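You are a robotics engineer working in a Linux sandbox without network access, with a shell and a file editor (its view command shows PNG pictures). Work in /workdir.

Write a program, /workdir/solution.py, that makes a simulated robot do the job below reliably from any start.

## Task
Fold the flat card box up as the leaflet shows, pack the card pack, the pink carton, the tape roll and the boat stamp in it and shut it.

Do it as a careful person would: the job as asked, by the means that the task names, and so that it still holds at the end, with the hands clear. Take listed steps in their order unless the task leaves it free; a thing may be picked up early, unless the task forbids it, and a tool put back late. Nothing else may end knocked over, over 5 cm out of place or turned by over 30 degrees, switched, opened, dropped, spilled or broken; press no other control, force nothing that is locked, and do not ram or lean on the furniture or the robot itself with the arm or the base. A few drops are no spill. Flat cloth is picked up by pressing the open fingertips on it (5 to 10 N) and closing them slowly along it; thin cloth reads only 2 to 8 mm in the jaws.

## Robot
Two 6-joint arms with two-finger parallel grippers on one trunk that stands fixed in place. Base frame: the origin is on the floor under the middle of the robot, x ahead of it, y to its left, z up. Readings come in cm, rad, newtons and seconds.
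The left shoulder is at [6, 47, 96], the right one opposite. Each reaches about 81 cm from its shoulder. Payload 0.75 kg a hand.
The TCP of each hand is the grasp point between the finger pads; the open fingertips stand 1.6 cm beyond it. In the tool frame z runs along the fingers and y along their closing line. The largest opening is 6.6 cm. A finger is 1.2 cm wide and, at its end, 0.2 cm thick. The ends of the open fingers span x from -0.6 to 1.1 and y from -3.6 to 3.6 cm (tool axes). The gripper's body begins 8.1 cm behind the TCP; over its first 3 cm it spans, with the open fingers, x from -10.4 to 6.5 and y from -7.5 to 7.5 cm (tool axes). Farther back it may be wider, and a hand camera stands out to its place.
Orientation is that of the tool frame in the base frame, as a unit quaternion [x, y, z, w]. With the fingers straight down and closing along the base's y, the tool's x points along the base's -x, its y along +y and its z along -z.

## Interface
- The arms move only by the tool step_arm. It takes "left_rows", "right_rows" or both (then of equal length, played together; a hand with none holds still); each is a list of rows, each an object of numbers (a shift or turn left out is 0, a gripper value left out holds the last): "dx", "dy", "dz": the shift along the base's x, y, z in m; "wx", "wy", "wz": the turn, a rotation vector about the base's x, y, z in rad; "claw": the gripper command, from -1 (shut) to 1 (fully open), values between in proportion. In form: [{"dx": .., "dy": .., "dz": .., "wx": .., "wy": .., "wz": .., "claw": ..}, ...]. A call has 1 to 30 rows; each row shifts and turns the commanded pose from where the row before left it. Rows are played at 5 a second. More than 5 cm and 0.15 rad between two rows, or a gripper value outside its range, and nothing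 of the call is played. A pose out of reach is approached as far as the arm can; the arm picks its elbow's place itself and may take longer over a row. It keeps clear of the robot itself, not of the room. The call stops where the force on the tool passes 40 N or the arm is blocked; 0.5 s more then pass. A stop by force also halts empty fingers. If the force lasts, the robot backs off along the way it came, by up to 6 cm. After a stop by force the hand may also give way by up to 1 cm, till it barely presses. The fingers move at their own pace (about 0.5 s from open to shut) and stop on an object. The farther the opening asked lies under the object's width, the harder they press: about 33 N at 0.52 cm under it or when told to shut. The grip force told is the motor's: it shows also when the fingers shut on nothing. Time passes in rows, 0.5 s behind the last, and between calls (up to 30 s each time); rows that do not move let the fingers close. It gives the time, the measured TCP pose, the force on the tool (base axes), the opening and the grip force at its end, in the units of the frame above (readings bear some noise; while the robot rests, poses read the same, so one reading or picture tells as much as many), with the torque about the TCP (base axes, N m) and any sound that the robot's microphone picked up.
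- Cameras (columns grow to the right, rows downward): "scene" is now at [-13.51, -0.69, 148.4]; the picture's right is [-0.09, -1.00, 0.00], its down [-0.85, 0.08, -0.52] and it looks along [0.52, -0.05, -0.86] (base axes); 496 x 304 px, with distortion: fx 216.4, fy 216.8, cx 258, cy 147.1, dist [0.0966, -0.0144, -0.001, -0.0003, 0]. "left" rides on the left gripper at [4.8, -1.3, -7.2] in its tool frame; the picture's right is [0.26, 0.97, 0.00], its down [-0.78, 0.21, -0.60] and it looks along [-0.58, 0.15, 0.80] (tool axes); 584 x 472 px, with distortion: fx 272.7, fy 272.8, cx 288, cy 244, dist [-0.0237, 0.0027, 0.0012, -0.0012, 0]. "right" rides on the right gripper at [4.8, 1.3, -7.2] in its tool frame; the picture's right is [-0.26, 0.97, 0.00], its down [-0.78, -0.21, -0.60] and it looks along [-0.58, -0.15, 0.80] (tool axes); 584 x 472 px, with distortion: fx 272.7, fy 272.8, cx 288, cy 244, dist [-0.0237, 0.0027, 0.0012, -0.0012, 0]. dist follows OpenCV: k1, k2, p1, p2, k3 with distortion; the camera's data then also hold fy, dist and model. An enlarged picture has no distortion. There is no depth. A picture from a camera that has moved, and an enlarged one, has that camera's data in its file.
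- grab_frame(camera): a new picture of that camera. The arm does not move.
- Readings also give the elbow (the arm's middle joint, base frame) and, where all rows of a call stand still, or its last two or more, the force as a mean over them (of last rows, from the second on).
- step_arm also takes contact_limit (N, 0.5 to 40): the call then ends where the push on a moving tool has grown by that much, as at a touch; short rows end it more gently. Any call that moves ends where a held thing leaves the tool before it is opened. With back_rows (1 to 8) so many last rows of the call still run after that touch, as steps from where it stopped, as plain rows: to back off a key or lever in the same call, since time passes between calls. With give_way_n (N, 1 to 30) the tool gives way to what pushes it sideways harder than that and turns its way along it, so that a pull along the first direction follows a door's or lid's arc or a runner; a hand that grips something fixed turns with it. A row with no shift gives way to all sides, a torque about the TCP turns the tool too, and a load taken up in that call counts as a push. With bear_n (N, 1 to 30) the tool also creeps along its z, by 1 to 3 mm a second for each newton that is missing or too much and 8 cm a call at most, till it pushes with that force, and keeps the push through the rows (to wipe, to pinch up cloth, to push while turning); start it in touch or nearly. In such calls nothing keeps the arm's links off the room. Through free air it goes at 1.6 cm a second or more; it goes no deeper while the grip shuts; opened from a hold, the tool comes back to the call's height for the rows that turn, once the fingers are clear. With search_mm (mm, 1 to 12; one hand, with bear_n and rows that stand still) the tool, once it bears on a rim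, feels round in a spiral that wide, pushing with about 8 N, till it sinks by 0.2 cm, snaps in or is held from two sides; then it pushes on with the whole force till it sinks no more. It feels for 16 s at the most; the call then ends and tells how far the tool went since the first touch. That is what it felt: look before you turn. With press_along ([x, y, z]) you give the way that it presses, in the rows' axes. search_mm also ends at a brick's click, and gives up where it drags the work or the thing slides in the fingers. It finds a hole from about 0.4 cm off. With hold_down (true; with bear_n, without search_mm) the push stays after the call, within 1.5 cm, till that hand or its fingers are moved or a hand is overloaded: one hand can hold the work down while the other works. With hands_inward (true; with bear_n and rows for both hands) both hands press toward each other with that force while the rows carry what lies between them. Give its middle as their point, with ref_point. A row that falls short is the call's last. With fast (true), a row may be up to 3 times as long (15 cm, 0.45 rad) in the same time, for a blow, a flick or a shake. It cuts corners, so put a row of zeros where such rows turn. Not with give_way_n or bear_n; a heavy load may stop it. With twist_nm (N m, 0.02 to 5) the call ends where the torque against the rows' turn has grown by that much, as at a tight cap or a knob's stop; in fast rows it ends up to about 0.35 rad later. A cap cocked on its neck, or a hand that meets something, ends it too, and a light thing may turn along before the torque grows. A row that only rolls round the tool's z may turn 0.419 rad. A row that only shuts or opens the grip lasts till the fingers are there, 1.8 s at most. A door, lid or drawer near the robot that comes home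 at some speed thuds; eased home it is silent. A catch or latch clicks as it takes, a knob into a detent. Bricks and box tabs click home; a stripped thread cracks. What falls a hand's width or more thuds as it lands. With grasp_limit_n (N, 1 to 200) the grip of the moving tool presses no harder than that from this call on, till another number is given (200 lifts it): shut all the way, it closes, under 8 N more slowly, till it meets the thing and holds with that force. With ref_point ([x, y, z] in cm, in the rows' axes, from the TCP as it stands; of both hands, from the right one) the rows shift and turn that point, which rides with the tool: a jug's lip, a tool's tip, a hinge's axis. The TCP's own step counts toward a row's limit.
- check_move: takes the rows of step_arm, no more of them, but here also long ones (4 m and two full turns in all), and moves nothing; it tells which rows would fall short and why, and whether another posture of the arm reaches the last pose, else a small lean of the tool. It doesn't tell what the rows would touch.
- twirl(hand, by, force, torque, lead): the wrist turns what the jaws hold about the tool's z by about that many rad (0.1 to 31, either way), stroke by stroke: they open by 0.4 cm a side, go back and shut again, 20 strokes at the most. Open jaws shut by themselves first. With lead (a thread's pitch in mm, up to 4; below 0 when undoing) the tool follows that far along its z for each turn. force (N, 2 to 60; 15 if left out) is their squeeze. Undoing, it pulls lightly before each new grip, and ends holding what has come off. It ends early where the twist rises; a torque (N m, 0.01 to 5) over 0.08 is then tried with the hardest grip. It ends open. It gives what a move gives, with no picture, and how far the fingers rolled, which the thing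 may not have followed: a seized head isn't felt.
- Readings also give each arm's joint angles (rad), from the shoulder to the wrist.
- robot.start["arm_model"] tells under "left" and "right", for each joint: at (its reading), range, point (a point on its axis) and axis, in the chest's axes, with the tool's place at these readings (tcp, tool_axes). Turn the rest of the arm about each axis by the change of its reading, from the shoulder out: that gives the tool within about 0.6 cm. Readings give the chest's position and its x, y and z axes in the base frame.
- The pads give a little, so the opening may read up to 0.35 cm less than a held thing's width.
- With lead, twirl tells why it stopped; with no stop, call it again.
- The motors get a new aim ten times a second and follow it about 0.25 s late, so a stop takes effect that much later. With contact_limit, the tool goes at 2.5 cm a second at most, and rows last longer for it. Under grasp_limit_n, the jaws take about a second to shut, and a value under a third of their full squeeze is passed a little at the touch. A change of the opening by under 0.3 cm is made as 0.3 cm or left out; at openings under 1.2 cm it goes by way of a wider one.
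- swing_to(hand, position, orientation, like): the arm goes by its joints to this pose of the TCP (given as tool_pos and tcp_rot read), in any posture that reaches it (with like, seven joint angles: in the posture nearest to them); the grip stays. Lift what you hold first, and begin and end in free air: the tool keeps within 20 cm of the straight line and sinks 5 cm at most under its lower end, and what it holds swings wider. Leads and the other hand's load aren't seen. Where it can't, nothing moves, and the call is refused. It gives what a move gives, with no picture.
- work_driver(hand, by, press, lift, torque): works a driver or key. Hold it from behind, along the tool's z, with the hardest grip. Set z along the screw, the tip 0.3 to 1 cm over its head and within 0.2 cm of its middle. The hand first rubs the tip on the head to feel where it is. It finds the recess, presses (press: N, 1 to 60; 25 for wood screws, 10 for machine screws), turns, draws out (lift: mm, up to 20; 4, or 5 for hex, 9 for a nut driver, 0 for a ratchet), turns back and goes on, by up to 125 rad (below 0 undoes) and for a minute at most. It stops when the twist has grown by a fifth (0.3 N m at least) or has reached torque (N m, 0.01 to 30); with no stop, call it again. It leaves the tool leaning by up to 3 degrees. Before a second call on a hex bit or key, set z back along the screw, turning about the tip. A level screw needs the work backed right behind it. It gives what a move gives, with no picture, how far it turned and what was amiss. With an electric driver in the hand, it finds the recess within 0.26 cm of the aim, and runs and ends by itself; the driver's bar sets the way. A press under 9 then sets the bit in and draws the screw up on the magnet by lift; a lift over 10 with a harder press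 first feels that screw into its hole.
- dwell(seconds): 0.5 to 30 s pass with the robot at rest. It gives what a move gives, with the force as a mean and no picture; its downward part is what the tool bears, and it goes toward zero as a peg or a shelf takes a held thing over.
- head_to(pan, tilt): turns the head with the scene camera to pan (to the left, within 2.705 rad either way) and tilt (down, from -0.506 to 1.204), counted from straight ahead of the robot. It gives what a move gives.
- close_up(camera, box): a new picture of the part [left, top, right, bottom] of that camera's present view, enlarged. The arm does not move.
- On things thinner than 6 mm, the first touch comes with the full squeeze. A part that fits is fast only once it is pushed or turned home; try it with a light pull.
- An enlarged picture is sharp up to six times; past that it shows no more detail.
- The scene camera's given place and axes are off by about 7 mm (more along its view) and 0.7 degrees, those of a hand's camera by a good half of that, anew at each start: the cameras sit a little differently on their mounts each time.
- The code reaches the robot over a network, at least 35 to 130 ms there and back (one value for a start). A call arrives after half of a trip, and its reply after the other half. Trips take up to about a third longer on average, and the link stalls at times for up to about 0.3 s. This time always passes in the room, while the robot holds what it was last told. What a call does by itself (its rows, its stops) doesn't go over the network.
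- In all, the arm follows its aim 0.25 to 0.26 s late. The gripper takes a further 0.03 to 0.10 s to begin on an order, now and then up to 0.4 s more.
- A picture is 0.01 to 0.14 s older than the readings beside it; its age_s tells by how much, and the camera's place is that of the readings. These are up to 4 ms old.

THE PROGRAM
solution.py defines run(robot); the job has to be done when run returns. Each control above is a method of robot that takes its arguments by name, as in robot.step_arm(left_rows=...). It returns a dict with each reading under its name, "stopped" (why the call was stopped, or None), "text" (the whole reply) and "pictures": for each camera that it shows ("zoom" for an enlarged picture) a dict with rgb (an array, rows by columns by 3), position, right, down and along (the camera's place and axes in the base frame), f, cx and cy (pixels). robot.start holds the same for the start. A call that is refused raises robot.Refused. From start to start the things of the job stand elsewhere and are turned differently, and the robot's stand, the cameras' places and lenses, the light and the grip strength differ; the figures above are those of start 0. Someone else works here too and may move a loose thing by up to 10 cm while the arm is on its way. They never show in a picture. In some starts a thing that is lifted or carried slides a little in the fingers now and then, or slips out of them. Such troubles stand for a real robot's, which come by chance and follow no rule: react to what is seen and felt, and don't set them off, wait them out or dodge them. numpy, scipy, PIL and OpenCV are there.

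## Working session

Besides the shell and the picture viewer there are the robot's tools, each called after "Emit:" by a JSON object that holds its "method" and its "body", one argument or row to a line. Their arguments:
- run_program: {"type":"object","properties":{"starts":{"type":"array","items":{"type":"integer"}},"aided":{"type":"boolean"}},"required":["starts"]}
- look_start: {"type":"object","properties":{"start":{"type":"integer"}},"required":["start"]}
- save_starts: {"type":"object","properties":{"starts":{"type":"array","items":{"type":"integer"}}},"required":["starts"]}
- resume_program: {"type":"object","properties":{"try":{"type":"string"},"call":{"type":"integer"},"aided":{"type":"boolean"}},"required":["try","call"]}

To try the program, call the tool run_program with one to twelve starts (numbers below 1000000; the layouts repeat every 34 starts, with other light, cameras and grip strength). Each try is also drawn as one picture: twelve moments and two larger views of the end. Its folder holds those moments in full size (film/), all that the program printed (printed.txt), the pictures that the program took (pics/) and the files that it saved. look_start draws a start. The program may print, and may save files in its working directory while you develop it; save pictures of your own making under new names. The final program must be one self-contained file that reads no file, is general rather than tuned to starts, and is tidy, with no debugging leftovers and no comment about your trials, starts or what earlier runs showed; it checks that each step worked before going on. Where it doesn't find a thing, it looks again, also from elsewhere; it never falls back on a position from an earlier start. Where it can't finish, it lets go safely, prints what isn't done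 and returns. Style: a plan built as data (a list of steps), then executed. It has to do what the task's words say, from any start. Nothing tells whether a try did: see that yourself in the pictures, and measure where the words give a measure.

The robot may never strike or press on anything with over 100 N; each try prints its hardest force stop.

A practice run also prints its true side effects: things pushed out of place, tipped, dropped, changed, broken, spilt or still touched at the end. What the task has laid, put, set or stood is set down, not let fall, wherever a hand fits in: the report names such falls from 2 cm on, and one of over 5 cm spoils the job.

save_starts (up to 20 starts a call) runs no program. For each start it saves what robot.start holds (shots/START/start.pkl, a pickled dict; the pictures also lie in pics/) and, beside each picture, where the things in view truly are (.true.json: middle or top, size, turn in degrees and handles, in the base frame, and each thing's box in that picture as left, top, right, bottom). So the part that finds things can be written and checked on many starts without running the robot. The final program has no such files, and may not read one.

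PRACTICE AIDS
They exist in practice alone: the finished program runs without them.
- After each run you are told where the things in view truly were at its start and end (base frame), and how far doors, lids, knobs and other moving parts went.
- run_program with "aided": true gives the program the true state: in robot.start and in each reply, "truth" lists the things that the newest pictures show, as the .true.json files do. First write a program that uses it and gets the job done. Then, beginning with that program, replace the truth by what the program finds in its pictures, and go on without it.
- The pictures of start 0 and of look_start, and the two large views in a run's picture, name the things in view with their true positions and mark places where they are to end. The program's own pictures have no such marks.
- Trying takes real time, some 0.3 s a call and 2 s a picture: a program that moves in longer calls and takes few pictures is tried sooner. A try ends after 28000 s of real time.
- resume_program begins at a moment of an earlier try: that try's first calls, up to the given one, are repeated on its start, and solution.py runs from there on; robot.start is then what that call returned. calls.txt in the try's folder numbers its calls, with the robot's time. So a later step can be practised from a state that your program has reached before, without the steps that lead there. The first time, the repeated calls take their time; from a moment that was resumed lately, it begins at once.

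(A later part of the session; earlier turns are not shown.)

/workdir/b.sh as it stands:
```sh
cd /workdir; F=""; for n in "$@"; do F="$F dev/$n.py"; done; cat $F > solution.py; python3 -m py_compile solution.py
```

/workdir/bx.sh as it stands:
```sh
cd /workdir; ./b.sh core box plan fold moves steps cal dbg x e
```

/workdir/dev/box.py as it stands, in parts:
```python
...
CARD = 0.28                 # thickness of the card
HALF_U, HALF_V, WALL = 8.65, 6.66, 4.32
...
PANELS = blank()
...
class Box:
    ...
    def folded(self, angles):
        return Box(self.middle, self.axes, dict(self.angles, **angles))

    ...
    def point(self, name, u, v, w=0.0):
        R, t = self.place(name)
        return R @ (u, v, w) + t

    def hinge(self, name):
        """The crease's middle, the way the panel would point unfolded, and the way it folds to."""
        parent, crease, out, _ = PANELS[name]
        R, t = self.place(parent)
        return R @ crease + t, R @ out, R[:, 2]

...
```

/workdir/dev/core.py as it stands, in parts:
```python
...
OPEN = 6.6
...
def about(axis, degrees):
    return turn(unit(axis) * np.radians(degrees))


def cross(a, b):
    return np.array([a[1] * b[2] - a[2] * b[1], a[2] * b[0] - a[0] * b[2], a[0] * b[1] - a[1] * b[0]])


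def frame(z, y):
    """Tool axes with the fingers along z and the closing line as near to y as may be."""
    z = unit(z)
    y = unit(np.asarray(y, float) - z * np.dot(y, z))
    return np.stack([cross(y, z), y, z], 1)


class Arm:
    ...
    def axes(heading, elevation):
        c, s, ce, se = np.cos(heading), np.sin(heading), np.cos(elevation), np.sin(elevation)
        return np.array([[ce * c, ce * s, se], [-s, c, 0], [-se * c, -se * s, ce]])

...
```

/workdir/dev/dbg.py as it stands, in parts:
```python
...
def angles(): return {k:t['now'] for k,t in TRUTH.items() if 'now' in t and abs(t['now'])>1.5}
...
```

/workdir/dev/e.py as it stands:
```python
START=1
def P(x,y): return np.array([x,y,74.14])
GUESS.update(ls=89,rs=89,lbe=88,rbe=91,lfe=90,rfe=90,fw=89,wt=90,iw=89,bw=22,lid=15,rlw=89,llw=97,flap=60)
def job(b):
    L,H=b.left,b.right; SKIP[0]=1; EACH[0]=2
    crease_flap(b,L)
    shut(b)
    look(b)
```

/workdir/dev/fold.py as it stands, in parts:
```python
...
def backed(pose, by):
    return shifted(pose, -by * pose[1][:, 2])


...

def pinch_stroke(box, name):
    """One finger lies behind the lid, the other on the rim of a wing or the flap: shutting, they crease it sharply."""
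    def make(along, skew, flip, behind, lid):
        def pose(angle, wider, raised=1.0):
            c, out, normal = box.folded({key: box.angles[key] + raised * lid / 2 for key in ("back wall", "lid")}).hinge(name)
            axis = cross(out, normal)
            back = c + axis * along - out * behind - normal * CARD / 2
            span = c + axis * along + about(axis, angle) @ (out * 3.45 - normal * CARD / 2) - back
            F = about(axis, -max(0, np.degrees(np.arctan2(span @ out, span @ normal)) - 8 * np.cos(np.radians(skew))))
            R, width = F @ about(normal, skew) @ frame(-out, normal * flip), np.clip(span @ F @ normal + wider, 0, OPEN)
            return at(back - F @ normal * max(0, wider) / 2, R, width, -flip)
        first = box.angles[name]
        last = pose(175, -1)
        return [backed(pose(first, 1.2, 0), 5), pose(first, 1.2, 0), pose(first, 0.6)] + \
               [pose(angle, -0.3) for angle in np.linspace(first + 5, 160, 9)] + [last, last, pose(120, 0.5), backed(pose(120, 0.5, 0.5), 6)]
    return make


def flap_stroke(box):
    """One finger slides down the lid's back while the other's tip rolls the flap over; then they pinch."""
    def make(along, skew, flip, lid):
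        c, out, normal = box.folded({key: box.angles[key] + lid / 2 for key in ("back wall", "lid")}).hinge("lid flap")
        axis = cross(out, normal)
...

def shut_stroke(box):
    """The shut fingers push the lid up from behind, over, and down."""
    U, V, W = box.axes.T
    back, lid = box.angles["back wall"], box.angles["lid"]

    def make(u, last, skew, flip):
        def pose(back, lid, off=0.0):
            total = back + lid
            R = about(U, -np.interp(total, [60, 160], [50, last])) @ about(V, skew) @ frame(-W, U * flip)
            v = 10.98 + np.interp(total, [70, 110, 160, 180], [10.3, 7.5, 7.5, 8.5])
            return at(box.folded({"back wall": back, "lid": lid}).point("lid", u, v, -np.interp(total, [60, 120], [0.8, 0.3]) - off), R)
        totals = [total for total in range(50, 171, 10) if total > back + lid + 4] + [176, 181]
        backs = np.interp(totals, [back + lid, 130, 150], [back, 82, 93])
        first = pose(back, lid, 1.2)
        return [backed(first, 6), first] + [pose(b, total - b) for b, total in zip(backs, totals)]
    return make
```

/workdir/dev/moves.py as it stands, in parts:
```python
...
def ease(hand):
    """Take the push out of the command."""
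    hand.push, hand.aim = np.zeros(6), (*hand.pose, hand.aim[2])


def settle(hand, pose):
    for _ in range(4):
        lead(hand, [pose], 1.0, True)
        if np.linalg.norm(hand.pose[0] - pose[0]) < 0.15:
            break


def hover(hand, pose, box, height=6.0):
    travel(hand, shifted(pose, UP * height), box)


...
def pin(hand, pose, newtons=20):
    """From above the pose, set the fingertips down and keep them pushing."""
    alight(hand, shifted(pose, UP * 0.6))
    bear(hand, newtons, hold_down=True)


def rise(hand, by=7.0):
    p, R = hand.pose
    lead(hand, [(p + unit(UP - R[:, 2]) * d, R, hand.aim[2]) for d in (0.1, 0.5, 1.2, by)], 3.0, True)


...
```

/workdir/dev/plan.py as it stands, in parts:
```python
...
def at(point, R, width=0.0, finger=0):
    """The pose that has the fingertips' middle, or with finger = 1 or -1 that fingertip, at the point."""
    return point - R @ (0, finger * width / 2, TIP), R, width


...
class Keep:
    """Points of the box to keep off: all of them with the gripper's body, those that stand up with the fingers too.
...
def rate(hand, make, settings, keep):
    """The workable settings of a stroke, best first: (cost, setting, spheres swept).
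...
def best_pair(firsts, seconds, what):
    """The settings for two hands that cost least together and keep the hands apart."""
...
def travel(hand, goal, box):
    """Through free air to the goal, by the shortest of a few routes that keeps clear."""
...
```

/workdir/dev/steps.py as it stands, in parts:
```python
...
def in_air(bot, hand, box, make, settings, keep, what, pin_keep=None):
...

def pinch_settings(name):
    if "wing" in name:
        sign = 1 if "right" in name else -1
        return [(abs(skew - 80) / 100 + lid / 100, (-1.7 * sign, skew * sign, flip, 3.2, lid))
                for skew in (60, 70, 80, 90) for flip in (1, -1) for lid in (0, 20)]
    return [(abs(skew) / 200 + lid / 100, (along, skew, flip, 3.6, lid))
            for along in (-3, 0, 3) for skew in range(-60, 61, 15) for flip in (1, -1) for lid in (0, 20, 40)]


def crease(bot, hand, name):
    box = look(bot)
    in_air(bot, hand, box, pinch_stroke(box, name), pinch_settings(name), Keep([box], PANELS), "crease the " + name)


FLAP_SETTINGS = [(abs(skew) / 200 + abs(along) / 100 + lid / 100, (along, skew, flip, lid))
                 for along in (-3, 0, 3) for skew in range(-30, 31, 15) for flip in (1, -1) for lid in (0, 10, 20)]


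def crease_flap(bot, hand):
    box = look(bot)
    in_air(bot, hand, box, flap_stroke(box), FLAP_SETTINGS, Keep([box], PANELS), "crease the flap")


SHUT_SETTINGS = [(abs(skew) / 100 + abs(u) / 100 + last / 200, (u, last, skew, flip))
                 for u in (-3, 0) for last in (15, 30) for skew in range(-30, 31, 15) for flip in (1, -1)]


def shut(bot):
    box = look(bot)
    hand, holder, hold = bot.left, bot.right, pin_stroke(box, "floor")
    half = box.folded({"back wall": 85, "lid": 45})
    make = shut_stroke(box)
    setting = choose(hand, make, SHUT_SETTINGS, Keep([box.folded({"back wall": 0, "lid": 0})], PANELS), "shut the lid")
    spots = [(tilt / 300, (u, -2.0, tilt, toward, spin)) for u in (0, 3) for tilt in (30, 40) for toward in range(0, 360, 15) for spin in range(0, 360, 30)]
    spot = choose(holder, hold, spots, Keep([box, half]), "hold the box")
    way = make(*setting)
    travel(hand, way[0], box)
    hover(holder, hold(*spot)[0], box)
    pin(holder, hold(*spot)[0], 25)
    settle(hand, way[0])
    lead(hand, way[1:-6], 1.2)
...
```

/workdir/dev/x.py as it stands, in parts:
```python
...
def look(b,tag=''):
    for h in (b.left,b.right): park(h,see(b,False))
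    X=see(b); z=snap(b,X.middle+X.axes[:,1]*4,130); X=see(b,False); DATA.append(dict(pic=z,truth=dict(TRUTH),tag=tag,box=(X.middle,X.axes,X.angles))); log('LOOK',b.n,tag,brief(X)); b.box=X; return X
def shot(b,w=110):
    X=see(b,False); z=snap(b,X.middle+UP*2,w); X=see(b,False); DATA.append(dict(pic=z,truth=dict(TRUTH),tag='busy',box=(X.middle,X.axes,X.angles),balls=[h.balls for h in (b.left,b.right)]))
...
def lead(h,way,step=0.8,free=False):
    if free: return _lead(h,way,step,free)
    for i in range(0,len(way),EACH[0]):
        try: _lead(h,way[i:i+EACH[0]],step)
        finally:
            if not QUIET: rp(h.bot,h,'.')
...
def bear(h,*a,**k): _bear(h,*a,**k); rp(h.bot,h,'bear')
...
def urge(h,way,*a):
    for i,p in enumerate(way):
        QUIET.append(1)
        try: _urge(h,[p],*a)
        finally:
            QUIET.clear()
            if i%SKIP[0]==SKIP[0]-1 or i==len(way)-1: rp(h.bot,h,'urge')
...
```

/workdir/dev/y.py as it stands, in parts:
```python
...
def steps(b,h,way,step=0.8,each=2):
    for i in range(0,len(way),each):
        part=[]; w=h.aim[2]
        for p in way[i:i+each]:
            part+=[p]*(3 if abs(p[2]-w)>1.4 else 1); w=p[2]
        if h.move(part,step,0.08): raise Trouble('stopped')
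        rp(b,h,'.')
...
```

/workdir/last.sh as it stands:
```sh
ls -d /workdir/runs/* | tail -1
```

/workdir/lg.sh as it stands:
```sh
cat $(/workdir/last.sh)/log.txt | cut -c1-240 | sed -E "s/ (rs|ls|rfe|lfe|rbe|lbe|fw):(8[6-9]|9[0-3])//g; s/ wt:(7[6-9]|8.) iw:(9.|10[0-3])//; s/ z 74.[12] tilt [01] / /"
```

Emit:
{"method": "resume_program", "body": {
  "try": "050_start1",
  "call": 574,
  "aided": true
}}

```text
start 1: the program ran to its end; ended at 1011 s after 34 calls; force stops 0; side effects: none; picture: runs/051_start1/film.png
truly, at the start (base frame, cm): flat card box middle [37.4, 11.7, 74.1], turned -44.0 degrees; card pack middle [59.2, -4.0, 75.7], turned -43.0 degrees; flat card box inside top [37.5, 11.8, 74.3], turned -44.0 degrees; pink carton middle [65.4, -10.5, 75.7], turned -54.0 degrees; tape roll middle [52.0, -10.2, 75.7], turned 133.0 degrees; boat stamp middle [57.8, -16.4, 75.7], turned -37.0 degrees; flat card box right front ear middle [38.8, -2.3, 74.1], turned to -0.0 degrees (shut 90.0, open 0.0); flat card box left front ear middle [23.4, 12.8, 74.1], turned to -0.0 degrees (shut 90.0, open 0.0); flat card box front wall middle [31.3, 5.4, 74.1], turned to -0.0 degrees (shut 90.0, open 0.0); flat card box wall top middle [29.5, 3.6, 74.1], turned to -0.0 degrees (shut 90.0, open 0.0); flat card box inner wall middle [27.8, 1.9, 74.1], turned to 0.0 degrees (shut 90.0, open 0.0); flat card box left side middle [29.7, 19.3, 74.1], turned to 0.0 degrees (shut 90.0, open 0.0); flat card box left back ear middle [35.8, 25.5, 74.1], turned to 0.0 degrees (shut 90.0, open 0.0); flat card box right side middle [45.2, 4.2, 74.1], turned to 0.0 degrees (shut 90.0, open 0.0); flat card box back wall middle [43.6, 18.0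, 74.1], turned to -0.0 degrees (shut 90.0, open 0.0); goods board middle [58.0, -10.0, 74.4], turned -47.0 degrees
truly, at the end (base frame, cm): flat card box middle [34.2, 1.2, 74.1], turned -16.0 degrees; card pack middle [59.2, -4.0, 75.7], turned -43.0 degrees; flat card box inside top [34.3, 1.3, 74.3], turned -16.0 degrees; pink carton middle [65.4, -10.5, 75.7], turned -54.0 degrees; tape roll middle [52.0, -10.2, 75.7], turned 133.0 degrees; boat stamp middle [57.8, -16.4, 75.7], turned -37.0 degrees; flat card box lid flap middle [40.2, 21.7, 82.8], turned to 64.1 degrees (shut 90.0, open 0.0); flat card box left lid wing middle [30.9, 18.5, 79.5], turned to 97.0 degrees (shut 90.0, open 0.0); flat card box wall top middle [32.4, -4.9, 78.5], turned to 90.5 degrees (shut 90.0, open 0.0); striped hand towel middle [29.0, 66.1, 75.7], its own corners [[32.5, 55.5, 74.3], [21.1, 64.1, 74.1], [29.4, 71.5, 79.1], [36.8, 68.2, 74.1]], 36% lying open; flat card box front wall middle [32.3, -5.2, 76.3], turned to 89.3 degrees (shut 90.0, open 0.0); flat card box lid middle [38.8, 16.8, 78.0], turned to 20.6 degrees (shut 90.0, open 0.0); flat card box inner wall middle [32.5, -4.5, 76.3], turned to 88.6 degrees (shut 90.0, open 0.0); flat card box left front ear middle [26.7, -3.2, 76.3], turned to 89.5 degrees (shut 90.0, open 0.0); flat card box right side middle [42.6, -1.3, 76.3], turned to 89.2 degrees (shut 90.0, open 0.0); flat card box right lid wing middle [46.5, 13.9, 79.5], turned to 88.6 degrees (shut 90.0, open 0.0)
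truly, parts that move: flat card box right front ear turns from 90 (shut) to 0 (open) degrees: -0 at the start, -0 to -0 on the way, -0 at the end; flat card box left front ear turns from 90 (shut) to 0 (open) degrees: -0 at the start, -0 to 89.5 on the way, 89.5 at the end; flat card box front wall turns from 90 (shut) to 0 (open) degrees: -0 at the start, -0 to 89.5 on the way, 89.3 at the end; flat card box wall top turns from 90 (shut) to 0 (open) degrees: -0 at the start, -0 to 91.2 on the way, 90.5 at the end; flat card box inner wall turns from 90 (shut) to 0 (open) degrees: 0 at the start, 0 to 101.5 on the way, 88.6 at the end; flat card box left side turns from 90 (shut) to 0 (open) degrees: 0 at the start, 0 to 89.2 on the way, 89.2 at the end; flat card box left back ear turns from 90 (shut) to 0 (open) degrees: 0 at the start, 0 to 88.3 on the way, 88.2 at the end; flat card box right side turns from 90 (shut) to 0 (open) degrees: 0 at the start, 0 to 89.2 on the way, 89.2 at the end
```

```bash
cd /workdir; ./lg.sh | sed 's/wt:9. iw:[89].//'
```

```text
LOOK 5  [11.14 22.92] yaw -13  bw:22 lid:15 flap:60 rlw:89 llw:97
   chose crease the flap [0.  0.1 0. ] ((0, 0, 1, 0), (-3, 2, 15, 225, 45))
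   11 bear r [-2.9  1.8  0.2] err [0. 0. 0.] w 0.0 17.2 [ 0.  0. 23.] [11.17 22.91] yaw -13  bw:22 lid:15 flap:60 rlw:89 llw:97
   15 . l [ 0.2 21.4 11.4] err [0.2 0.1 0.2] w 2.65 0.0 [ 4.  1. -1.] [11.29 22.88] yaw -13  bw:22 lid:15 flap:60 rlw:89 llw:97
   17 k l [ 0.3 20.6 10.6] err [0.2 0.3 0. ] w 2.96 0.2 [1. 2. 3.] [11.29 22.88] yaw -13  bw:20 lid:16 flap:76 rlw:89 llw:97
   19 k l [ 0.3 19.7 10. ] err [0.2 0.4 0.1] w 2.96 0.3 [1. 3. 4.] [11.29 22.88] yaw -13  bw:18 lid:18 flap:92 rlw:89 llw:97
   21 k l [ 0.3 19.6  9.1] err [0.4 1.  0. ] w 2.67 0.6 [-5.  8.  8.] [11.3 22.9] yaw -13  lid:39 flap:89 rlw:89 llw:97
   23 k l [ 0.4 20.2  8.2] err [1.2 2.6 0.3] w 2.29 0.7 [-10.  15.  14.] [11.18 23.17] yaw -15  lid:35 flap:94 rlw:89 llw:97
   25 k l [ 0.4 21.1  7. ] err [1.8 3.4 0.6] w 0.0 18.9 [-5. 16. 13.] [10.95 23.4 ] yaw -17  lid:33 flap:100 rlw:89 llw:97
   26 k l [ 0.4 21.1  6.9] err [1.8 3.4 0.6] w 0.0 19.1 [-6. 16. 12.] [10.95 23.4 ] yaw -17  lid:33 flap:100 rlw:89 llw:97
   28 . l [-1.5 22.6 12.5] err [0.1 0.1 0.2] w 3.51 0.1 [ 0. -1. -5.] [11.02 23.32] yaw -16  bw:10 lid:33 flap:64 rlw:89 llw:97
LOOK 34  [10.9  23.34] yaw -16  bw:10 lid:21 flap:64 rlw:89 llw:97
   chose shut the lid [0.07 0.   0.  ] ((0, 15, 0, 1), None)
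   none fits right [4, 1, 0, 0, 1023, 124, 0]
end 34
TROUBLE there is no room to hold the box
```

```bash
cd /workdir; python3 - <<'E'
s=open('dev/fold.py').read()
i=s.index('def pinch_stroke'); j=s.index('def shut_stroke')
s=s[:i]+'''def pinch_stroke(box, name):
    """One finger lies behind the lid, the other on the rim of a wing or the flap: shutting, they crease it sharply."""
    def make(along, skew, flip, behind, upright):
        lift = max(0, upright - box.angles["back wall"] - box.angles["lid"])

        def pose(angle, wider, raised=1.0):
            c, out, normal = box.folded({key: box.angles[key] + raised * lift / 2 for key in ("back wall", "lid")}).hinge(name)
            axis = cross(out, normal)
            back = c + axis * along - out * behind - normal * CARD / 2
            span = c + axis * along + about(axis, angle) @ (out * 3.45 - normal * CARD / 2) - back
            tilt = np.degrees(np.arctan2(span @ out, span @ normal)) - 8 * np.cos(np.radians(skew))
            F = about(axis, -max(0, tilt - (1 - raised) * lift * (name == "lid flap")))
            R, width = F @ about(normal, skew) @ frame(-out, normal * flip), np.clip(span @ F @ normal + wider, 0, OPEN)
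            return at(back - F @ normal * max(0, wider) / 2 * (1 - raised * (lift > 0)), R, width, -flip)
        first = box.angles[name]
        last = pose(175, -1)
        return [backed(pose(first, 1.4, 0), 6), pose(first, 1.4, 0), pose(first, 1.0, 0.5), pose(first, 0.6)] + \\
               [pose(angle, -0.3) for angle in np.linspace(first + 5, 160, 9)] + [last, last, pose(130, 1, 0.5), backed(pose(130, 1, 0.5), 6)]
    return make


'''+s[j:]
open('dev/fold.py','w').write(s)
s=open('dev/steps.py').read()
i=s.index('def pinch_settings')
s=s[:i]+'''def pinch_settings(name):
    if "wing" in name:
        sign = 1 if "right" in name else -1
        return [(abs(skew - 80) / 100, (-1.7 * sign, skew * sign, flip, 3.2, 0)) for skew in (60, 70, 80, 90) for flip in (1, -1)]
    return [(abs(skew) / 200 + (upright - 70) / 100, (along, skew, flip, 3.6, upright))
            for along in (-3, 0, 3) for skew in range(-45, 46, 15) for flip in (1, -1) for upright in (70, 80, 90)]


def crease(bot, hand, name):
    box = look(bot)
    in_air(bot, hand, box, pinch_stroke(box, name), pinch_settings(name), Keep([box], PANELS), "crease the " + name)


SHUT_SETTINGS = [(abs(skew) / 100 + abs(u) / 100 + last / 200, (u, last, skew, flip))
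                 for u in (-3, 0) for last in (15, 30) for skew in range(-30, 31, 15) for flip in (1, -1)]


def shut(bot):
    box = look(bot)
    hand, holder = bot.left, bot.right
    U, V, W = box.axes.T

    def hold(u, lean, skew, flip):
        return [at(box.point("floor", u, -6.45, 4.45), about(U, lean) @ about(V, skew) @ frame(-W, V * flip))]
    make = shut_stroke(box)
    spots = [(abs(skew) / 100 + abs(lean - 40) / 100, (u, lean, skew, flip)) for u in (0, 3) for lean in (35, 45) for skew in range(-30, 31, 15) for flip in (1, -1)]
    setting, spot = best_pair(rate(hand, make, SHUT_SETTINGS, Keep([box.folded({"back wall": 0, "lid": 0})], PANELS)),
                              rate(holder, hold, spots, Keep([box, box.folded({"back wall": 90, "lid": 45})], PANELS)), "shut the lid")
    way = make(*setting)
    travel(hand, way[0], box)
    hover(holder, hold(*spot)[0], box)
    pin(holder, hold(*spot)[0], 22)
    settle(hand, way[0])
    lead(hand, way[1:-6], 1.2)
    shot(bot)
    for pose in way[-6:]:
        lead(hand, [pose], 0.6)
    shot(bot)
    bear(hand, 15)
    rise(holder)
    rise(hand)
'''
open('dev/steps.py','w').write(s)
E
sed -i "s/crease_flap(b,L)/crease(b,L,'lid flap')/" dev/e.py; ./bx.sh
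```

```text
(no output)
```

Emit:
{"method": "resume_program", "body": {
  "try": "050_start1",
  "call": 574,
  "aided": true
}}

```text
start 1: the program ran to its end; ended at 1066 s after 65 calls; force stops 0; side effects: none; picture: runs/052_start1/film.png
truly, at the start (base frame, cm): flat card box middle [37.4, 11.7, 74.1], turned -44.0 degrees; card pack middle [59.2, -4.0, 75.7], turned -43.0 degrees; flat card box inside top [37.5, 11.8, 74.3], turned -44.0 degrees; pink carton middle [65.4, -10.5, 75.7], turned -54.0 degrees; tape roll middle [52.0, -10.2, 75.7], turned 133.0 degrees; boat stamp middle [57.8, -16.4, 75.7], turned -37.0 degrees; flat card box right front ear middle [38.8, -2.3, 74.1], turned to -0.0 degrees (shut 90.0, open 0.0); flat card box left front ear middle [23.4, 12.8, 74.1], turned to -0.0 degrees (shut 90.0, open 0.0); flat card box front wall middle [31.3, 5.4, 74.1], turned to -0.0 degrees (shut 90.0, open 0.0); flat card box wall top middle [29.5, 3.6, 74.1], turned to -0.0 degrees (shut 90.0, open 0.0); flat card box inner wall middle [27.8, 1.9, 74.1], turned to 0.0 degrees (shut 90.0, open 0.0); flat card box left side middle [29.7, 19.3, 74.1], turned to 0.0 degrees (shut 90.0, open 0.0); flat card box left back ear middle [35.8, 25.5, 74.1], turned to 0.0 degrees (shut 90.0, open 0.0); flat card box right side middle [45.2, 4.2, 74.1], turned to 0.0 degrees (shut 90.0, open 0.0); flat card box back wall middle [43.6, 18.0, 74.1], turned to -0.0 degrees (shut 90.0, open 0.0); goods board middle [58.0, -10.0, 74.4], turned -47.0 degrees
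truly, at the end (base frame, cm): flat card box middle [34.5, -0.9, 74.1], turned -6.0 degrees; card pack middle [59.2, -4.0, 75.7], turned -43.0 degrees; flat card box inside top [34.5, -0.8, 74.3], turned -6.0 degrees; pink carton middle [65.4, -10.5, 75.7], turned -54.0 degrees; tape roll middle [52.0, -10.2, 75.7], turned 133.0 degrees; boat stamp middle [57.8, -16.4, 75.7], turned -37.0 degrees; flat card box wall top middle [33.8, -7.2, 78.5], turned to 90.3 degrees (shut 90.0, open 0.0); flat card box front wall middle [33.8, -7.6, 76.3], turned to 89.3 degrees (shut 90.0, open 0.0); flat card box inner wall middle [33.9, -6.9, 76.3], turned to 88.8 degrees (shut 90.0, open 0.0); flat card box lid flap middle [35.0, 3.4, 88.7], turned to 98.2 degrees (shut 90.0, open 0.0); striped hand towel middle [29.0, 66.1, 75.7], its own corners [[32.5, 55.5, 74.3], [21.1, 64.1, 74.1], [29.4, 71.5, 79.1], [36.8, 68.2, 74.1]], 36% lying open; flat card box right side middle [43.1, -1.9, 76.3], turned to 89.5 degrees (shut 90.0, open 0.0); flat card box left side middle [25.9, 0.0, 76.3], turned to 89.5 degrees (shut 90.0, open 0.0); flat card box right lid wing middle [43.4, 4.1, 83.3], turned to 88.6 degrees (shut 90.0, open 0.0); flat card box left lid wing middle [27.2, 5.9, 83.3], turned to 96.9 degrees (shut 90.0, open 0.0); flat card box lid middle [35.3, 6.6, 83.5], turned to 53.7 degrees (shut 90.0, open 0.0)
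truly, parts that move: flat card box right front ear turns from 90 (shut) to 0 (open) degrees: -0 at the start, -0 to -0 on the way, -0 at the end; flat card box left front ear turns from 90 (shut) to 0 (open) degrees: -0 at the start, -0 to 90.4 on the way, 89.5 at the end; flat card box front wall turns from 90 (shut) to 0 (open) degrees: -0 at the start, -0 to 90.6 on the way, 89.3 at the end; flat card box wall top turns from 90 (shut) to 0 (open) degrees: -0 at the start, -0 to 90.5 on the way, 90.3 at the end; flat card box inner wall turns from 90 (shut) to 0 (open) degrees: 0 at the start, 0 to 88.8 on the way, 88.8 at the end; flat card box left side turns from 90 (shut) to 0 (open) degrees: 0 at the start, 0 to 89.5 on the way, 89.5 at the end; flat card box left back ear turns from 90 (shut) to 0 (open) degrees: 0 at the start, 0 to 90.2 on the way, 88.5 at the end; flat card box right side turns from 90 (shut) to 0 (open) degrees: 0 at the start, 0 to 89.5 on the way, 89.5 at the end
```

```bash
cd /workdir; ./lg.sh | sed 's/wt:9. iw:[89].//'
```

```text
LOOK 5  [11.14 22.92] yaw -13  bw:22 lid:15 flap:60 rlw:89 llw:97
   chose crease the lid flap [0.  0.1 0. ] ((-3, 0, -1, 3.6, 70), (-3, 2, 15, 225, 45))
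   11 bear r [-3.   2.   0.3] err [0. 0. 0.] w 0.0 17.2 [ 0.  1. 22.] [11.19 22.92] yaw -13  bw:22 lid:15 flap:60 rlw:89 llw:97
   13 . l [-3.  14.5 11.9] err [-0.  -0.1 -0.1] w 6.55 0.2 [ 7.  0. -6.] [11.27 22.86] yaw -13  bw:32 lid:20 flap:60 rlw:89 llw:97
   15 k l [-2.9 12.2 13.6] err [0.1 0.2 0.2] w 5.75 9.2 [-2.  5.  0.] [11.29 22.88] yaw -13  bw:48 lid:17 flap:73 rlw:89 llw:97
STOP stopped in row 3 (left hand): the held thing left the tool; the commanded pose is now the measured one
STOP stopped in row 3 (left hand): the held thing left the tool; the commanded pose is now the measured one
   19 k l [-3.  12.1 12.8] err [ 0.1  0.4 -0.1] w 5.02 3.4 [-5.  4.  4.] [11.31 22.93] yaw -13  bw:44 lid:20 flap:90 rlw:89 llw:97
STOP stopped in row 3 (left hand): the held thing left the tool; the commanded pose is now the measured one
STOP stopped in row 3 (left hand): the held thing left the tool; the commanded pose is now the measured one
   23 k l [-2.9 12.1 12.1] err [ 0.2  0.3 -0. ] w 3.99 5.1 [-4.  5.  4.] [11.31 22.93] yaw -13  bw:50 lid:12 flap:111 rlw:89 llw:97
STOP stopped in row 3 (left hand): the held thing left the tool; the commanded pose is now the measured one
   26 k l [-3.  12.5 11.3] err [ 0.2  0.5 -0.2] w 2.73 6.1 [1. 3. 0.] [11.32 22.91] yaw -13  bw:57 flap:132 rlw:89 llw:97
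STOP stopped in row 2 (left hand): the held thing left the tool; the commanded pose is now the measured one
   29 k l [-3.  12.5 10.7] err [-0.2  0.1 -0.3] w 1.11 4.2 [  1.  -3. -11.] [11.43 22.74] yaw -12  bw:54 lid:8 flap:164 rlw:89 llw:97
   31 k l [-3.  12.6 10.6] err [-0.3 -0.1 -0.2] w 0.63 14.0 [ 4. -4.  1.] [11.49 22.65] yaw -12  bw:56 lid:5 flap:172 rlw:89 llw:97
   33 . l [-2.7 17.7 14.5] err [-0.1  0.  -0.3] w 3.93 0.0 [ 0. -1. -6.] [11.49 22.65] yaw -12  bw:28 lid:7 flap:99 rlw:89 llw:97
LOOK 39  [11.25 22.77] yaw -12  bw:27 lid:7 flap:98 rlw:89 llw:97
   chose shut the lid [0.1  0.05 0.  ] ((-3, 15, 0, -1), (3, 45, 0, 1))
   44 bear r [ 2.8 -6.9  4.5] err [0. 0. 0.] w 0.0 17.4 [ 0. -2. 29.] [11.25 22.77] yaw -12  bw:27 lid:7 flap:98 rlw:89 llw:97
   46 . l [-2.7 17.4  9.6] err [ 0.3 -0.  -0. ] w 0.0 18.3 [ 0. -0. -6.] [11.26 22.73] yaw -12  bw:38 lid:10 flap:98 rlw:89 llw:97
   47 . l [-2.9 13.9 12.3] err [ 0.  -0.1  0.1] w 0.0 19.1 [ 1.  1. -4.] [11.26 22.73] yaw -12 z 74.3 tilt 1  bw:51 lid:17 flap:98 rlw:89 llw:97
   48 . l [-3.   9.7 12.3] err [-0.1 -0.   0.1] w 0.0 18.5 [-5.  4.  0.] [11.26 22.73] yaw -12 z 74.3 tilt 2  bw:64 lid:23 flap:98 rlw:89 llw:97
   49 . l [-2.8  5.9 11.3] err [ 0.2 -0.1  0.2] w 0.0 18.9 [-5.  6.  2.] [11.26 22.73] yaw -12  bw:76 lid:33 flap:98 rlw:89 llw:97
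   50 . l [-2.8  2.8 10.4] err [0.1 0.  0.3] w 0.0 19.2 [-5.  6.  1.] [11.27 22.71] yaw -12  bw:91 lid:36 flap:98 rlw:89 llw:97
   52 . l [-2.8  1.6  9.4] err [0.1 0.1 0.2] w 0.0 18.8 [-7.  7.  2.] [11.27 22.71] yaw -12 z 74.3 tilt 2  bw:91 lid:47 flap:98 rlw:89 llw:97
   53 . l [-2.8  0.6  8.3] err [0.2 0.2 0.2] w 0.0 19.2 [-6.  7.  1.] [11.27 22.74] yaw -12 z 74.4 tilt 2  bw:91 lid:58 flap:98 rlw:89 llw:97
   54 . l [-2.8 -0.2  7.1] err [0.2 0.1 0.2] w 0.0 18.9 [-5.  7.  2.] [11.27 22.74] yaw -12 z 74.4 tilt 2  bw:91 lid:68 flap:98 rlw:89 llw:97
   55 . l [-2.8 -1.3  6.1] err [0.2 0.  0.2] w 0.0 18.5 [-5.  7.  2.] [11.27 22.74] yaw -12 z 74.3 tilt 1  bw:91 lid:78 flap:98 rlw:89 llw:97
   56 . l [-2.8 -1.9  5.4] err [ 0.2 -0.1  0.3] w 0.0 19.1 [-5.  8.  4.] [11.27 22.74] yaw -12 z 74.3 tilt 1  bw:91 lid:83 flap:98 rlw:89 llw:97
   57 . l [-2.7 -2.2  4.8] err [ 0.2 -0.2  0.4] w 0.0 19.2 [-2.  4.  4.] [11.27 22.73] yaw -12 z 74.3 tilt 1  bw:91 lid:88 flap:98 rlw:89 llw:97
   59 bear l [-2.8 -2.3  4. ] err [0. 0. 0.] w 0.0 19.6 [ 3. -2. 18.] [11.27 22.7 ] yaw -11  bw:91 lid:93 flap:99 rlw:89 llw:97
LOOK 65  [ 9.59 25.07] yaw -6  bw:77 lid:54 flap:98 rlw:89 llw:97
end 65
```

```bash
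cd /workdir; python3 - <<'E'
s=open('dev/fold.py').read()
i=s.index('def shut_stroke')
s=s[:i]+'''def shut_stroke(box):
    """One finger pushes the lid up from behind, over and down; the other comes to lie behind the back wall."""
    U, V, W = box.axes.T
    back, lid = box.angles["back wall"], box.angles["lid"]

    def make(u, skew, flip):
        def pose(back, lid, off=0.0):
            total = back + lid
            v = 10.98 + np.interp(total, [70, 110, 120, 145], [10.3, 7.5, 7.0, 5.5])
            point = box.folded({"back wall": back, "lid": lid}).point("lid", u, v, -np.interp(total, [45, 75], [1.3, 0.2]) - off)
            span = (HALF_V + CARD / 2 - (point - box.middle) @ V) / OPEN
            lean = min(50, np.degrees(np.arccos(np.clip(span, 0, 1))))
            return at(point, about(U, -lean) @ frame(-W, V * flip) @ about(V * 0 + (0, 1, 0), skew), np.interp(total, [105, 135], [0, OPEN]), -flip)
        totals = [total for total in range(50, 151, 10) if total > back + lid + 4] + [168, 175, 183]
        backs = np.interp(totals, [back + lid, 120, 140], [back, 80, 90])
        first = pose(back, lid, 1.2)
        return [backed(first, 6), first] + [pose(b, total - b) for b, total in zip(backs, totals)]
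    return make


TUCK = [(60, 0), (60, 72), (61, 84), (63, 95), (66, 104), (70, 108), (75, 107), (80, 103)]


def tuck_stroke(box):
    """The fingertips first bear on the front wall's top, then push the flap in behind it."""
    U, V, W = box.axes.T

    def make(u, lean, skew, flip):
        R = about(U, lean) @ about(V, skew) @ frame(-W, V * flip)

        def pose(lid, flap, off=0.0):
            bent = box.folded({"back wall": 90, "lid": lid, "lid flap": max(flap, box.angles["lid flap"])})
            return at(bent.point("lid flap", u, 25.4, -CARD / 2 - 0.1 - off), R)
        hold = at(box.point("floor", u, -6.4, WALL + CARD / 2), R)
        return [hold, backed(hold, 7), pose(*TUCK[0], 1.5)] + [pose(*angles) for angles in TUCK]
    return make
'''
s=s.replace("about(V * 0 + (0, 1, 0), skew)","about((0, 1, 0), skew)")
open('dev/fold.py','w').write(s)
s=open('dev/steps.py').read()
i=s.index('SHUT_SETTINGS =')
s=s[:i]+'''SHUT_SETTINGS = [(abs(skew) / 100 + abs(u) / 50, (u, skew, flip)) for u in (-2, 0) for skew in range(-30, 31, 15) for flip in (1, -1)]
TUCK_SETTINGS = [(abs(skew) / 100 + abs(lean - 45) / 100 + abs(u) / 50, (u, lean, skew, flip))
                 for u in (0, 2) for lean in (35, 45) for skew in range(-30, 31, 15) for flip in (1, -1)]


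def shut(bot):
    box = look(bot)
    left, right = bot.left, bot.right
    push, tuck = shut_stroke(box), tuck_stroke(box)
    pushed, tucked = best_pair(rate(left, push, SHUT_SETTINGS, Keep([box.folded({"back wall": 0, "lid": 0})], PANELS)),
                               rate(right, tuck, TUCK_SETTINGS, Keep([box, box.folded({"back wall": 90, "lid": 50})], PANELS)), "shut the lid")
    way, front = push(*pushed), tuck(*tucked)
    travel(left, way[0], box)
    hover(right, front[0], box)
    pin(right, front[0], 22)
    settle(left, way[0])
    lead(left, way[1:-4], 1.2)
    p, R = right.pose
    lead(right, [backed((p, R, 0), d) for d in (0.2, 1, 7)], 3.0, True)
    urge(left, way[-4:-3])
    shot(bot)
    settle(right, front[2])
    for pose in front[3:]:
        urge(right, [pose])
        urge(left, way[-4:-3])
    shot(bot)
    urge(left, way[-3:-2])
    ease(right)
    lead(right, [backed(right.aim, 1), backed(right.aim, 6)], 2.0, True)
    ease(left)
    urge(left, way[-2:])
    shot(bot)
    rise(left)
'''
open('dev/steps.py','w').write(s)
E
sed -i "/crease(b,L,'lid flap')/d" dev/e.py; sed -i "s/^    look(b)/    look(b); b.call('dwell',seconds=20); look(b)/" dev/e.py; ./bx.sh
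```

```text
(no output)
```

Emit:
{"method": "resume_program", "body": {
  "try": "050_start1",
  "call": 574,
  "aided": true
}}

```text
start 1: the program ran to its end; ended at 1034 s after 73 calls; force stops 1, the hardest at 45 N; side effects: order box lid is still touched; order box roll is still touched; order box flap is still touched; picture: runs/053_start1/film.png
truly, at the start (base frame, cm): flat card box middle [37.4, 11.7, 74.1], turned -44.0 degrees; card pack middle [59.2, -4.0, 75.7], turned -43.0 degrees; flat card box inside top [37.5, 11.8, 74.3], turned -44.0 degrees; pink carton middle [65.4, -10.5, 75.7], turned -54.0 degrees; tape roll middle [52.0, -10.2, 75.7], turned 133.0 degrees; boat stamp middle [57.8, -16.4, 75.7], turned -37.0 degrees; flat card box right front ear middle [38.8, -2.3, 74.1], turned to -0.0 degrees (shut 90.0, open 0.0); flat card box left front ear middle [23.4, 12.8, 74.1], turned to -0.0 degrees (shut 90.0, open 0.0); flat card box front wall middle [31.3, 5.4, 74.1], turned to -0.0 degrees (shut 90.0, open 0.0); flat card box wall top middle [29.5, 3.6, 74.1], turned to -0.0 degrees (shut 90.0, open 0.0); flat card box inner wall middle [27.8, 1.9, 74.1], turned to 0.0 degrees (shut 90.0, open 0.0); flat card box left side middle [29.7, 19.3, 74.1], turned to 0.0 degrees (shut 90.0, open 0.0); flat card box left back ear middle [35.8, 25.5, 74.1], turned to 0.0 degrees (shut 90.0, open 0.0); flat card box right side middle [45.2, 4.2, 74.1], turned to 0.0 degrees (shut 90.0, open 0.0); flat card box back wall middle [43.6, 18.0, 74.1], turned to -0.0 degrees (shut 90.0, open 0.0); goods board middle [58.0, -10.0, 74.4], turned -47.0 degrees
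truly, at the end (base frame, cm): flat card box middle [34.2, 0.0, 74.1], turned -12.0 degrees; card pack middle [59.2, -4.0, 75.7], turned -43.0 degrees; flat card box inside top [34.2, 0.2, 74.3], turned -12.0 degrees; pink carton middle [65.4, -10.5, 75.7], turned -54.0 degrees; tape roll middle [52.0, -10.2, 75.7], turned 133.0 degrees; boat stamp middle [57.8, -16.4, 75.7], turned -37.0 degrees; flat card box wall top middle [32.9, -6.2, 78.5], turned to 83.5 degrees (shut 90.0, open 0.0); flat card box inner wall middle [32.9, -5.8, 76.4], turned to 95.5 degrees (shut 90.0, open 0.0); flat card box front wall middle [32.8, -6.5, 76.3], turned to 89.3 degrees (shut 90.0, open 0.0); flat card box back wall middle [35.5, 6.6, 76.3], turned to 90.0 degrees (shut 90.0, open 0.0); flat card box lid middle [34.5, 1.6, 81.9], turned to 56.0 degrees (shut 90.0, open 0.0); flat card box lid flap middle [33.2, -4.6, 84.1], turned to 81.8 degrees (shut 90.0, open 0.0); flat card box left back ear middle [29.3, 7.5, 76.3], turned to 90.5 degrees (shut 90.0, open 0.0); flat card box right lid wing middle [42.3, -1.2, 80.7], turned to 88.6 degrees (shut 90.0, open 0.0); flat card box left front ear middle [27.0, -5.0, 76.3], turned to 89.5 degrees (shut 90.0, open 0.0); flat card box right side middle [42.6, -1.7, 76.3], turned to 89.7 degrees (shut 90.0, open 0.0)
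truly, parts that move: flat card box right front ear turns from 90 (shut) to 0 (open) degrees: -0 at the start, -0 to -0 on the way, -0 at the end; flat card box left front ear turns from 90 (shut) to 0 (open) degrees: -0 at the start, -0 to 91.1 on the way, 89.5 at the end; flat card box front wall turns from 90 (shut) to 0 (open) degrees: -0 at the start, -0 to 90.9 on the way, 89.3 at the end; flat card box wall top turns from 90 (shut) to 0 (open) degrees: -0 at the start, -0 to 94.9 on the way, 83.5 at the end; flat card box inner wall turns from 90 (shut) to 0 (open) degrees: 0 at the start, 0 to 97.7 on the way, 95.5 at the end; flat card box left side turns from 90 (shut) to 0 (open) degrees: 0 at the start, 0 to 89.4 on the way, 89.4 at the end; flat card box left back ear turns from 90 (shut) to 0 (open) degrees: 0 at the start, 0 to 115.4 on the way, 90.5 at the end; flat card box right side turns from 90 (shut) to 0 (open) degrees: 0 at the start, 0 to 89.7 on the way, 89.7 at the end
```

```bash
cd /workdir; ./lg.sh | sed 's/wt:9. iw:[89].//; s/rlw:89 llw:97//'
```

```text
LOOK 5  [11.14 22.92] yaw -13  bw:22 lid:15 flap:60 
   chose shut the lid [0.   0.08 0.  ] ((0, 0, 1), (2, 45, 0, 1))
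   12 bear r [ 1.9 -6.4  4.6] err [0. 0. 0.] w 0.0 19.0 [ 1.  2. 25.] [11.15 22.93] yaw -13  bw:22 lid:15 flap:60 
   14 . l [ 0.  18.   9.3] err [ 0.   0.1 -0.1] w 0.0 18.2 [ 0.  1. -6.] [11.15 22.93] yaw -13  bw:22 lid:19 flap:60 
   15 . l [ 0.  13.7 12.5] err [ 0.   0.1 -0.1] w 0.0 19.0 [ 1.  2. -5.] [11.15 22.93] yaw -13  bw:22 lid:26 flap:60 
   16 . l [ 0.1  9.3 12.7] err [0.1 0.2 0.1] w 0.0 18.9 [-5.  4.  2.] [11.16 22.92] yaw -13  bw:54 lid:35 flap:60 
   17 . l [ 0.1  6.  10.9] err [0.1 0.1 0. ] w 1.15 0.2 [-5.  4.  4.] [11.16 22.92] yaw -13  bw:67 lid:44 flap:60 
   18 . l [0.2 4.7 7.7] err [ 0.2 -0.1  0.5] w 5.38 0.0 [-6.  5.  9.] [11.15 22.93] yaw -13  bw:78 lid:52 flap:60 
   19 . l [0.3 3.7 7.3] err [ 0.3 -0.8  1.5] w 6.32 0.1 [-7.  4. 19.] [11.15 22.93] yaw -13  bw:85 lid:75 flap:60 
   21 urge l [ 0.3 11.1  6.3] err [0.1 0.1 0.1] w 6.59 0.1 [-5.  3.  4.] [ 4.45 26.89] yaw -13 z 75.9 tilt 15  bw:57 lid:48 flap:60 rlw:89 llw:96
   27 urge r [ 1.8 -6.3  4.6] err [ 0.3 -0.1  0.1] w 0.0 19.8 [-3. -9.  0.] [ 9.55 24.58] yaw -14 z 77.0 tilt 25 bw:91 lid:70 flap:62 rlw:89 llw:96
   30 urge l [-0.3  5.3  4.9] err [0.4 0.3 0.1] w 6.59 0.0 [-1.  4.  7.] [ 9.64 24.58] yaw -14 z 76.9 tilt 25 bw:90 lid:70 flap:62 rlw:89 llw:96
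   33 urge r [ 1.7 -6.3  4.6] err [ 0.4 -0.2 -0.2] w 0.0 20.0 [ -5. -18.  -2.] [10.04 24.47] yaw -13 z 76.6 tilt 22 bw:91 lid:70 flap:64 rlw:89 llw:96
   36 urge l [-0.2  5.3  4.8] err [0.5 0.5 0.2] w 6.55 0.1 [6. 6. 8.] [10.04 24.47] yaw -13 z 76.6 tilt 22 bw:91 lid:70 flap:64 rlw:89 llw:96
   39 urge r [ 1.7 -6.3  4.6] err [ 0.5 -0.2 -0.3] w 0.0 20.2 [ -1. -22.  -2.] [10.56 24.23] yaw -13 z 76.2 tilt 18 bw:91 lid:69 flap:66 rbe:96 rlw:89 lbe:96 llw:96
   42 urge l [-0.2  5.1  4.7] err [0.5 0.7 0.2] w 6.47 0.1 [ 2. 14. 12.] [10.56 24.18] yaw -13 z 76.2 tilt 18 bw:91 lid:68 flap:67 rbe:105 rlw:89 lbe:105 llw:96
   45 urge r [ 1.8 -6.4  4.5] err [ 0.6 -0.2 -0.2] w 0.0 20.0 [ -0. -31.  -2.] [11.01 23.88] yaw -12 z 75.9 tilt 15 bw:92 lid:67 flap:70 rbe:115 rlw:89 lbe:115 llw:96
   48 urge l [-0.2  4.9  4.6] err [0.6 0.9 0.2] w 6.34 0.1 [-4. 21. 15.] [11.05 23.92] yaw -12 z 75.9 tilt 15 bw:92 lid:67 flap:70 rbe:115 rlw:89 lbe:115 llw:96
   51 urge r [ 1.8 -6.4  4.5] err [ 0.6 -0.2 -0.1] w 0.0 19.9 [  1. -29.  -1.] [11.48 23.64] yaw -12 z 75.5 tilt 12 bw:92 lid:66 flap:72 rbe:115 rlw:89 lbe:115 llw:96
   54 urge l [-0.1  4.3  4.7] err [0.7 0.7 0.2] w 6.36 0.1 [-7. 21. 14.] [11.53 23.64] yaw -12 z 75.5 tilt 12 bw:92 lid:66 flap:72 rbe:115 rlw:89 lbe:115 llw:96
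   57 urge r [ 1.8 -6.3  4.6] err [ 0.5 -0.   0.1] w 0.0 19.6 [  3. -21.   2.] [11.79 23.29] yaw -12 z 75.1 tilt 9 bw:92 lid:66 flap:74 rbe:115 rlw:89 lbe:115 llw:96
   60 urge l [0.1 3.9 4.7] err [0.6 0.4 0.2] w 6.59 0.0 [-0. 17. 14.] [11.71 23.22] yaw -12 z 75.1 tilt 9 bw:92 lid:66 flap:74 rbe:114 rlw:89 lbe:114 llw:96
   63 urge r [ 1.9 -2.3  5.1] err [-1.4  0.6 -0.2] w 0.0 18.8 [-2. -5.  1.] [ 8.03 23.06] yaw -9 bw:87 lid:56 flap:125 rlw:89 llw:96
   66 urge l [0.4 5.7 5. ] err [-0.  -0.1  0. ] w 6.59 0.0 [ 2. -0.  3.] [ 9.83 23.41] yaw -12 bw:81 lid:64 flap:89 rlw:89 llw:96
   68 urge r [ 2.4 -4.   4.5] err [0.2 0.2 0.2] w 0.0 19.0 [-1.  1.  2.] [ 9.89 23.46] yaw -12 bw:81 lid:64 flap:72 rlw:89 llw:96
   69 urge l [0.3 6.  4.7] err [ 0.   0.2 -0.3] w 6.59 0.1 [-0.  0.  5.] [ 9.89 23.46] yaw -12 bw:81 lid:64 flap:72 rlw:89 llw:96
STOP stopped in row 1 (left hand): the force on the tool passed its limit at 45 N (the readings are from after the 
   73 urge l [0.4 5.7 5.1] err [0. 0. 0.] w 6.59 0.0 [-2.  2.  2.] [10.04 24.14] yaw -12 bw:90 lid:56 flap:82 rlw:89 llw:96
end 73
TROUBLE the left hand was stopped
```

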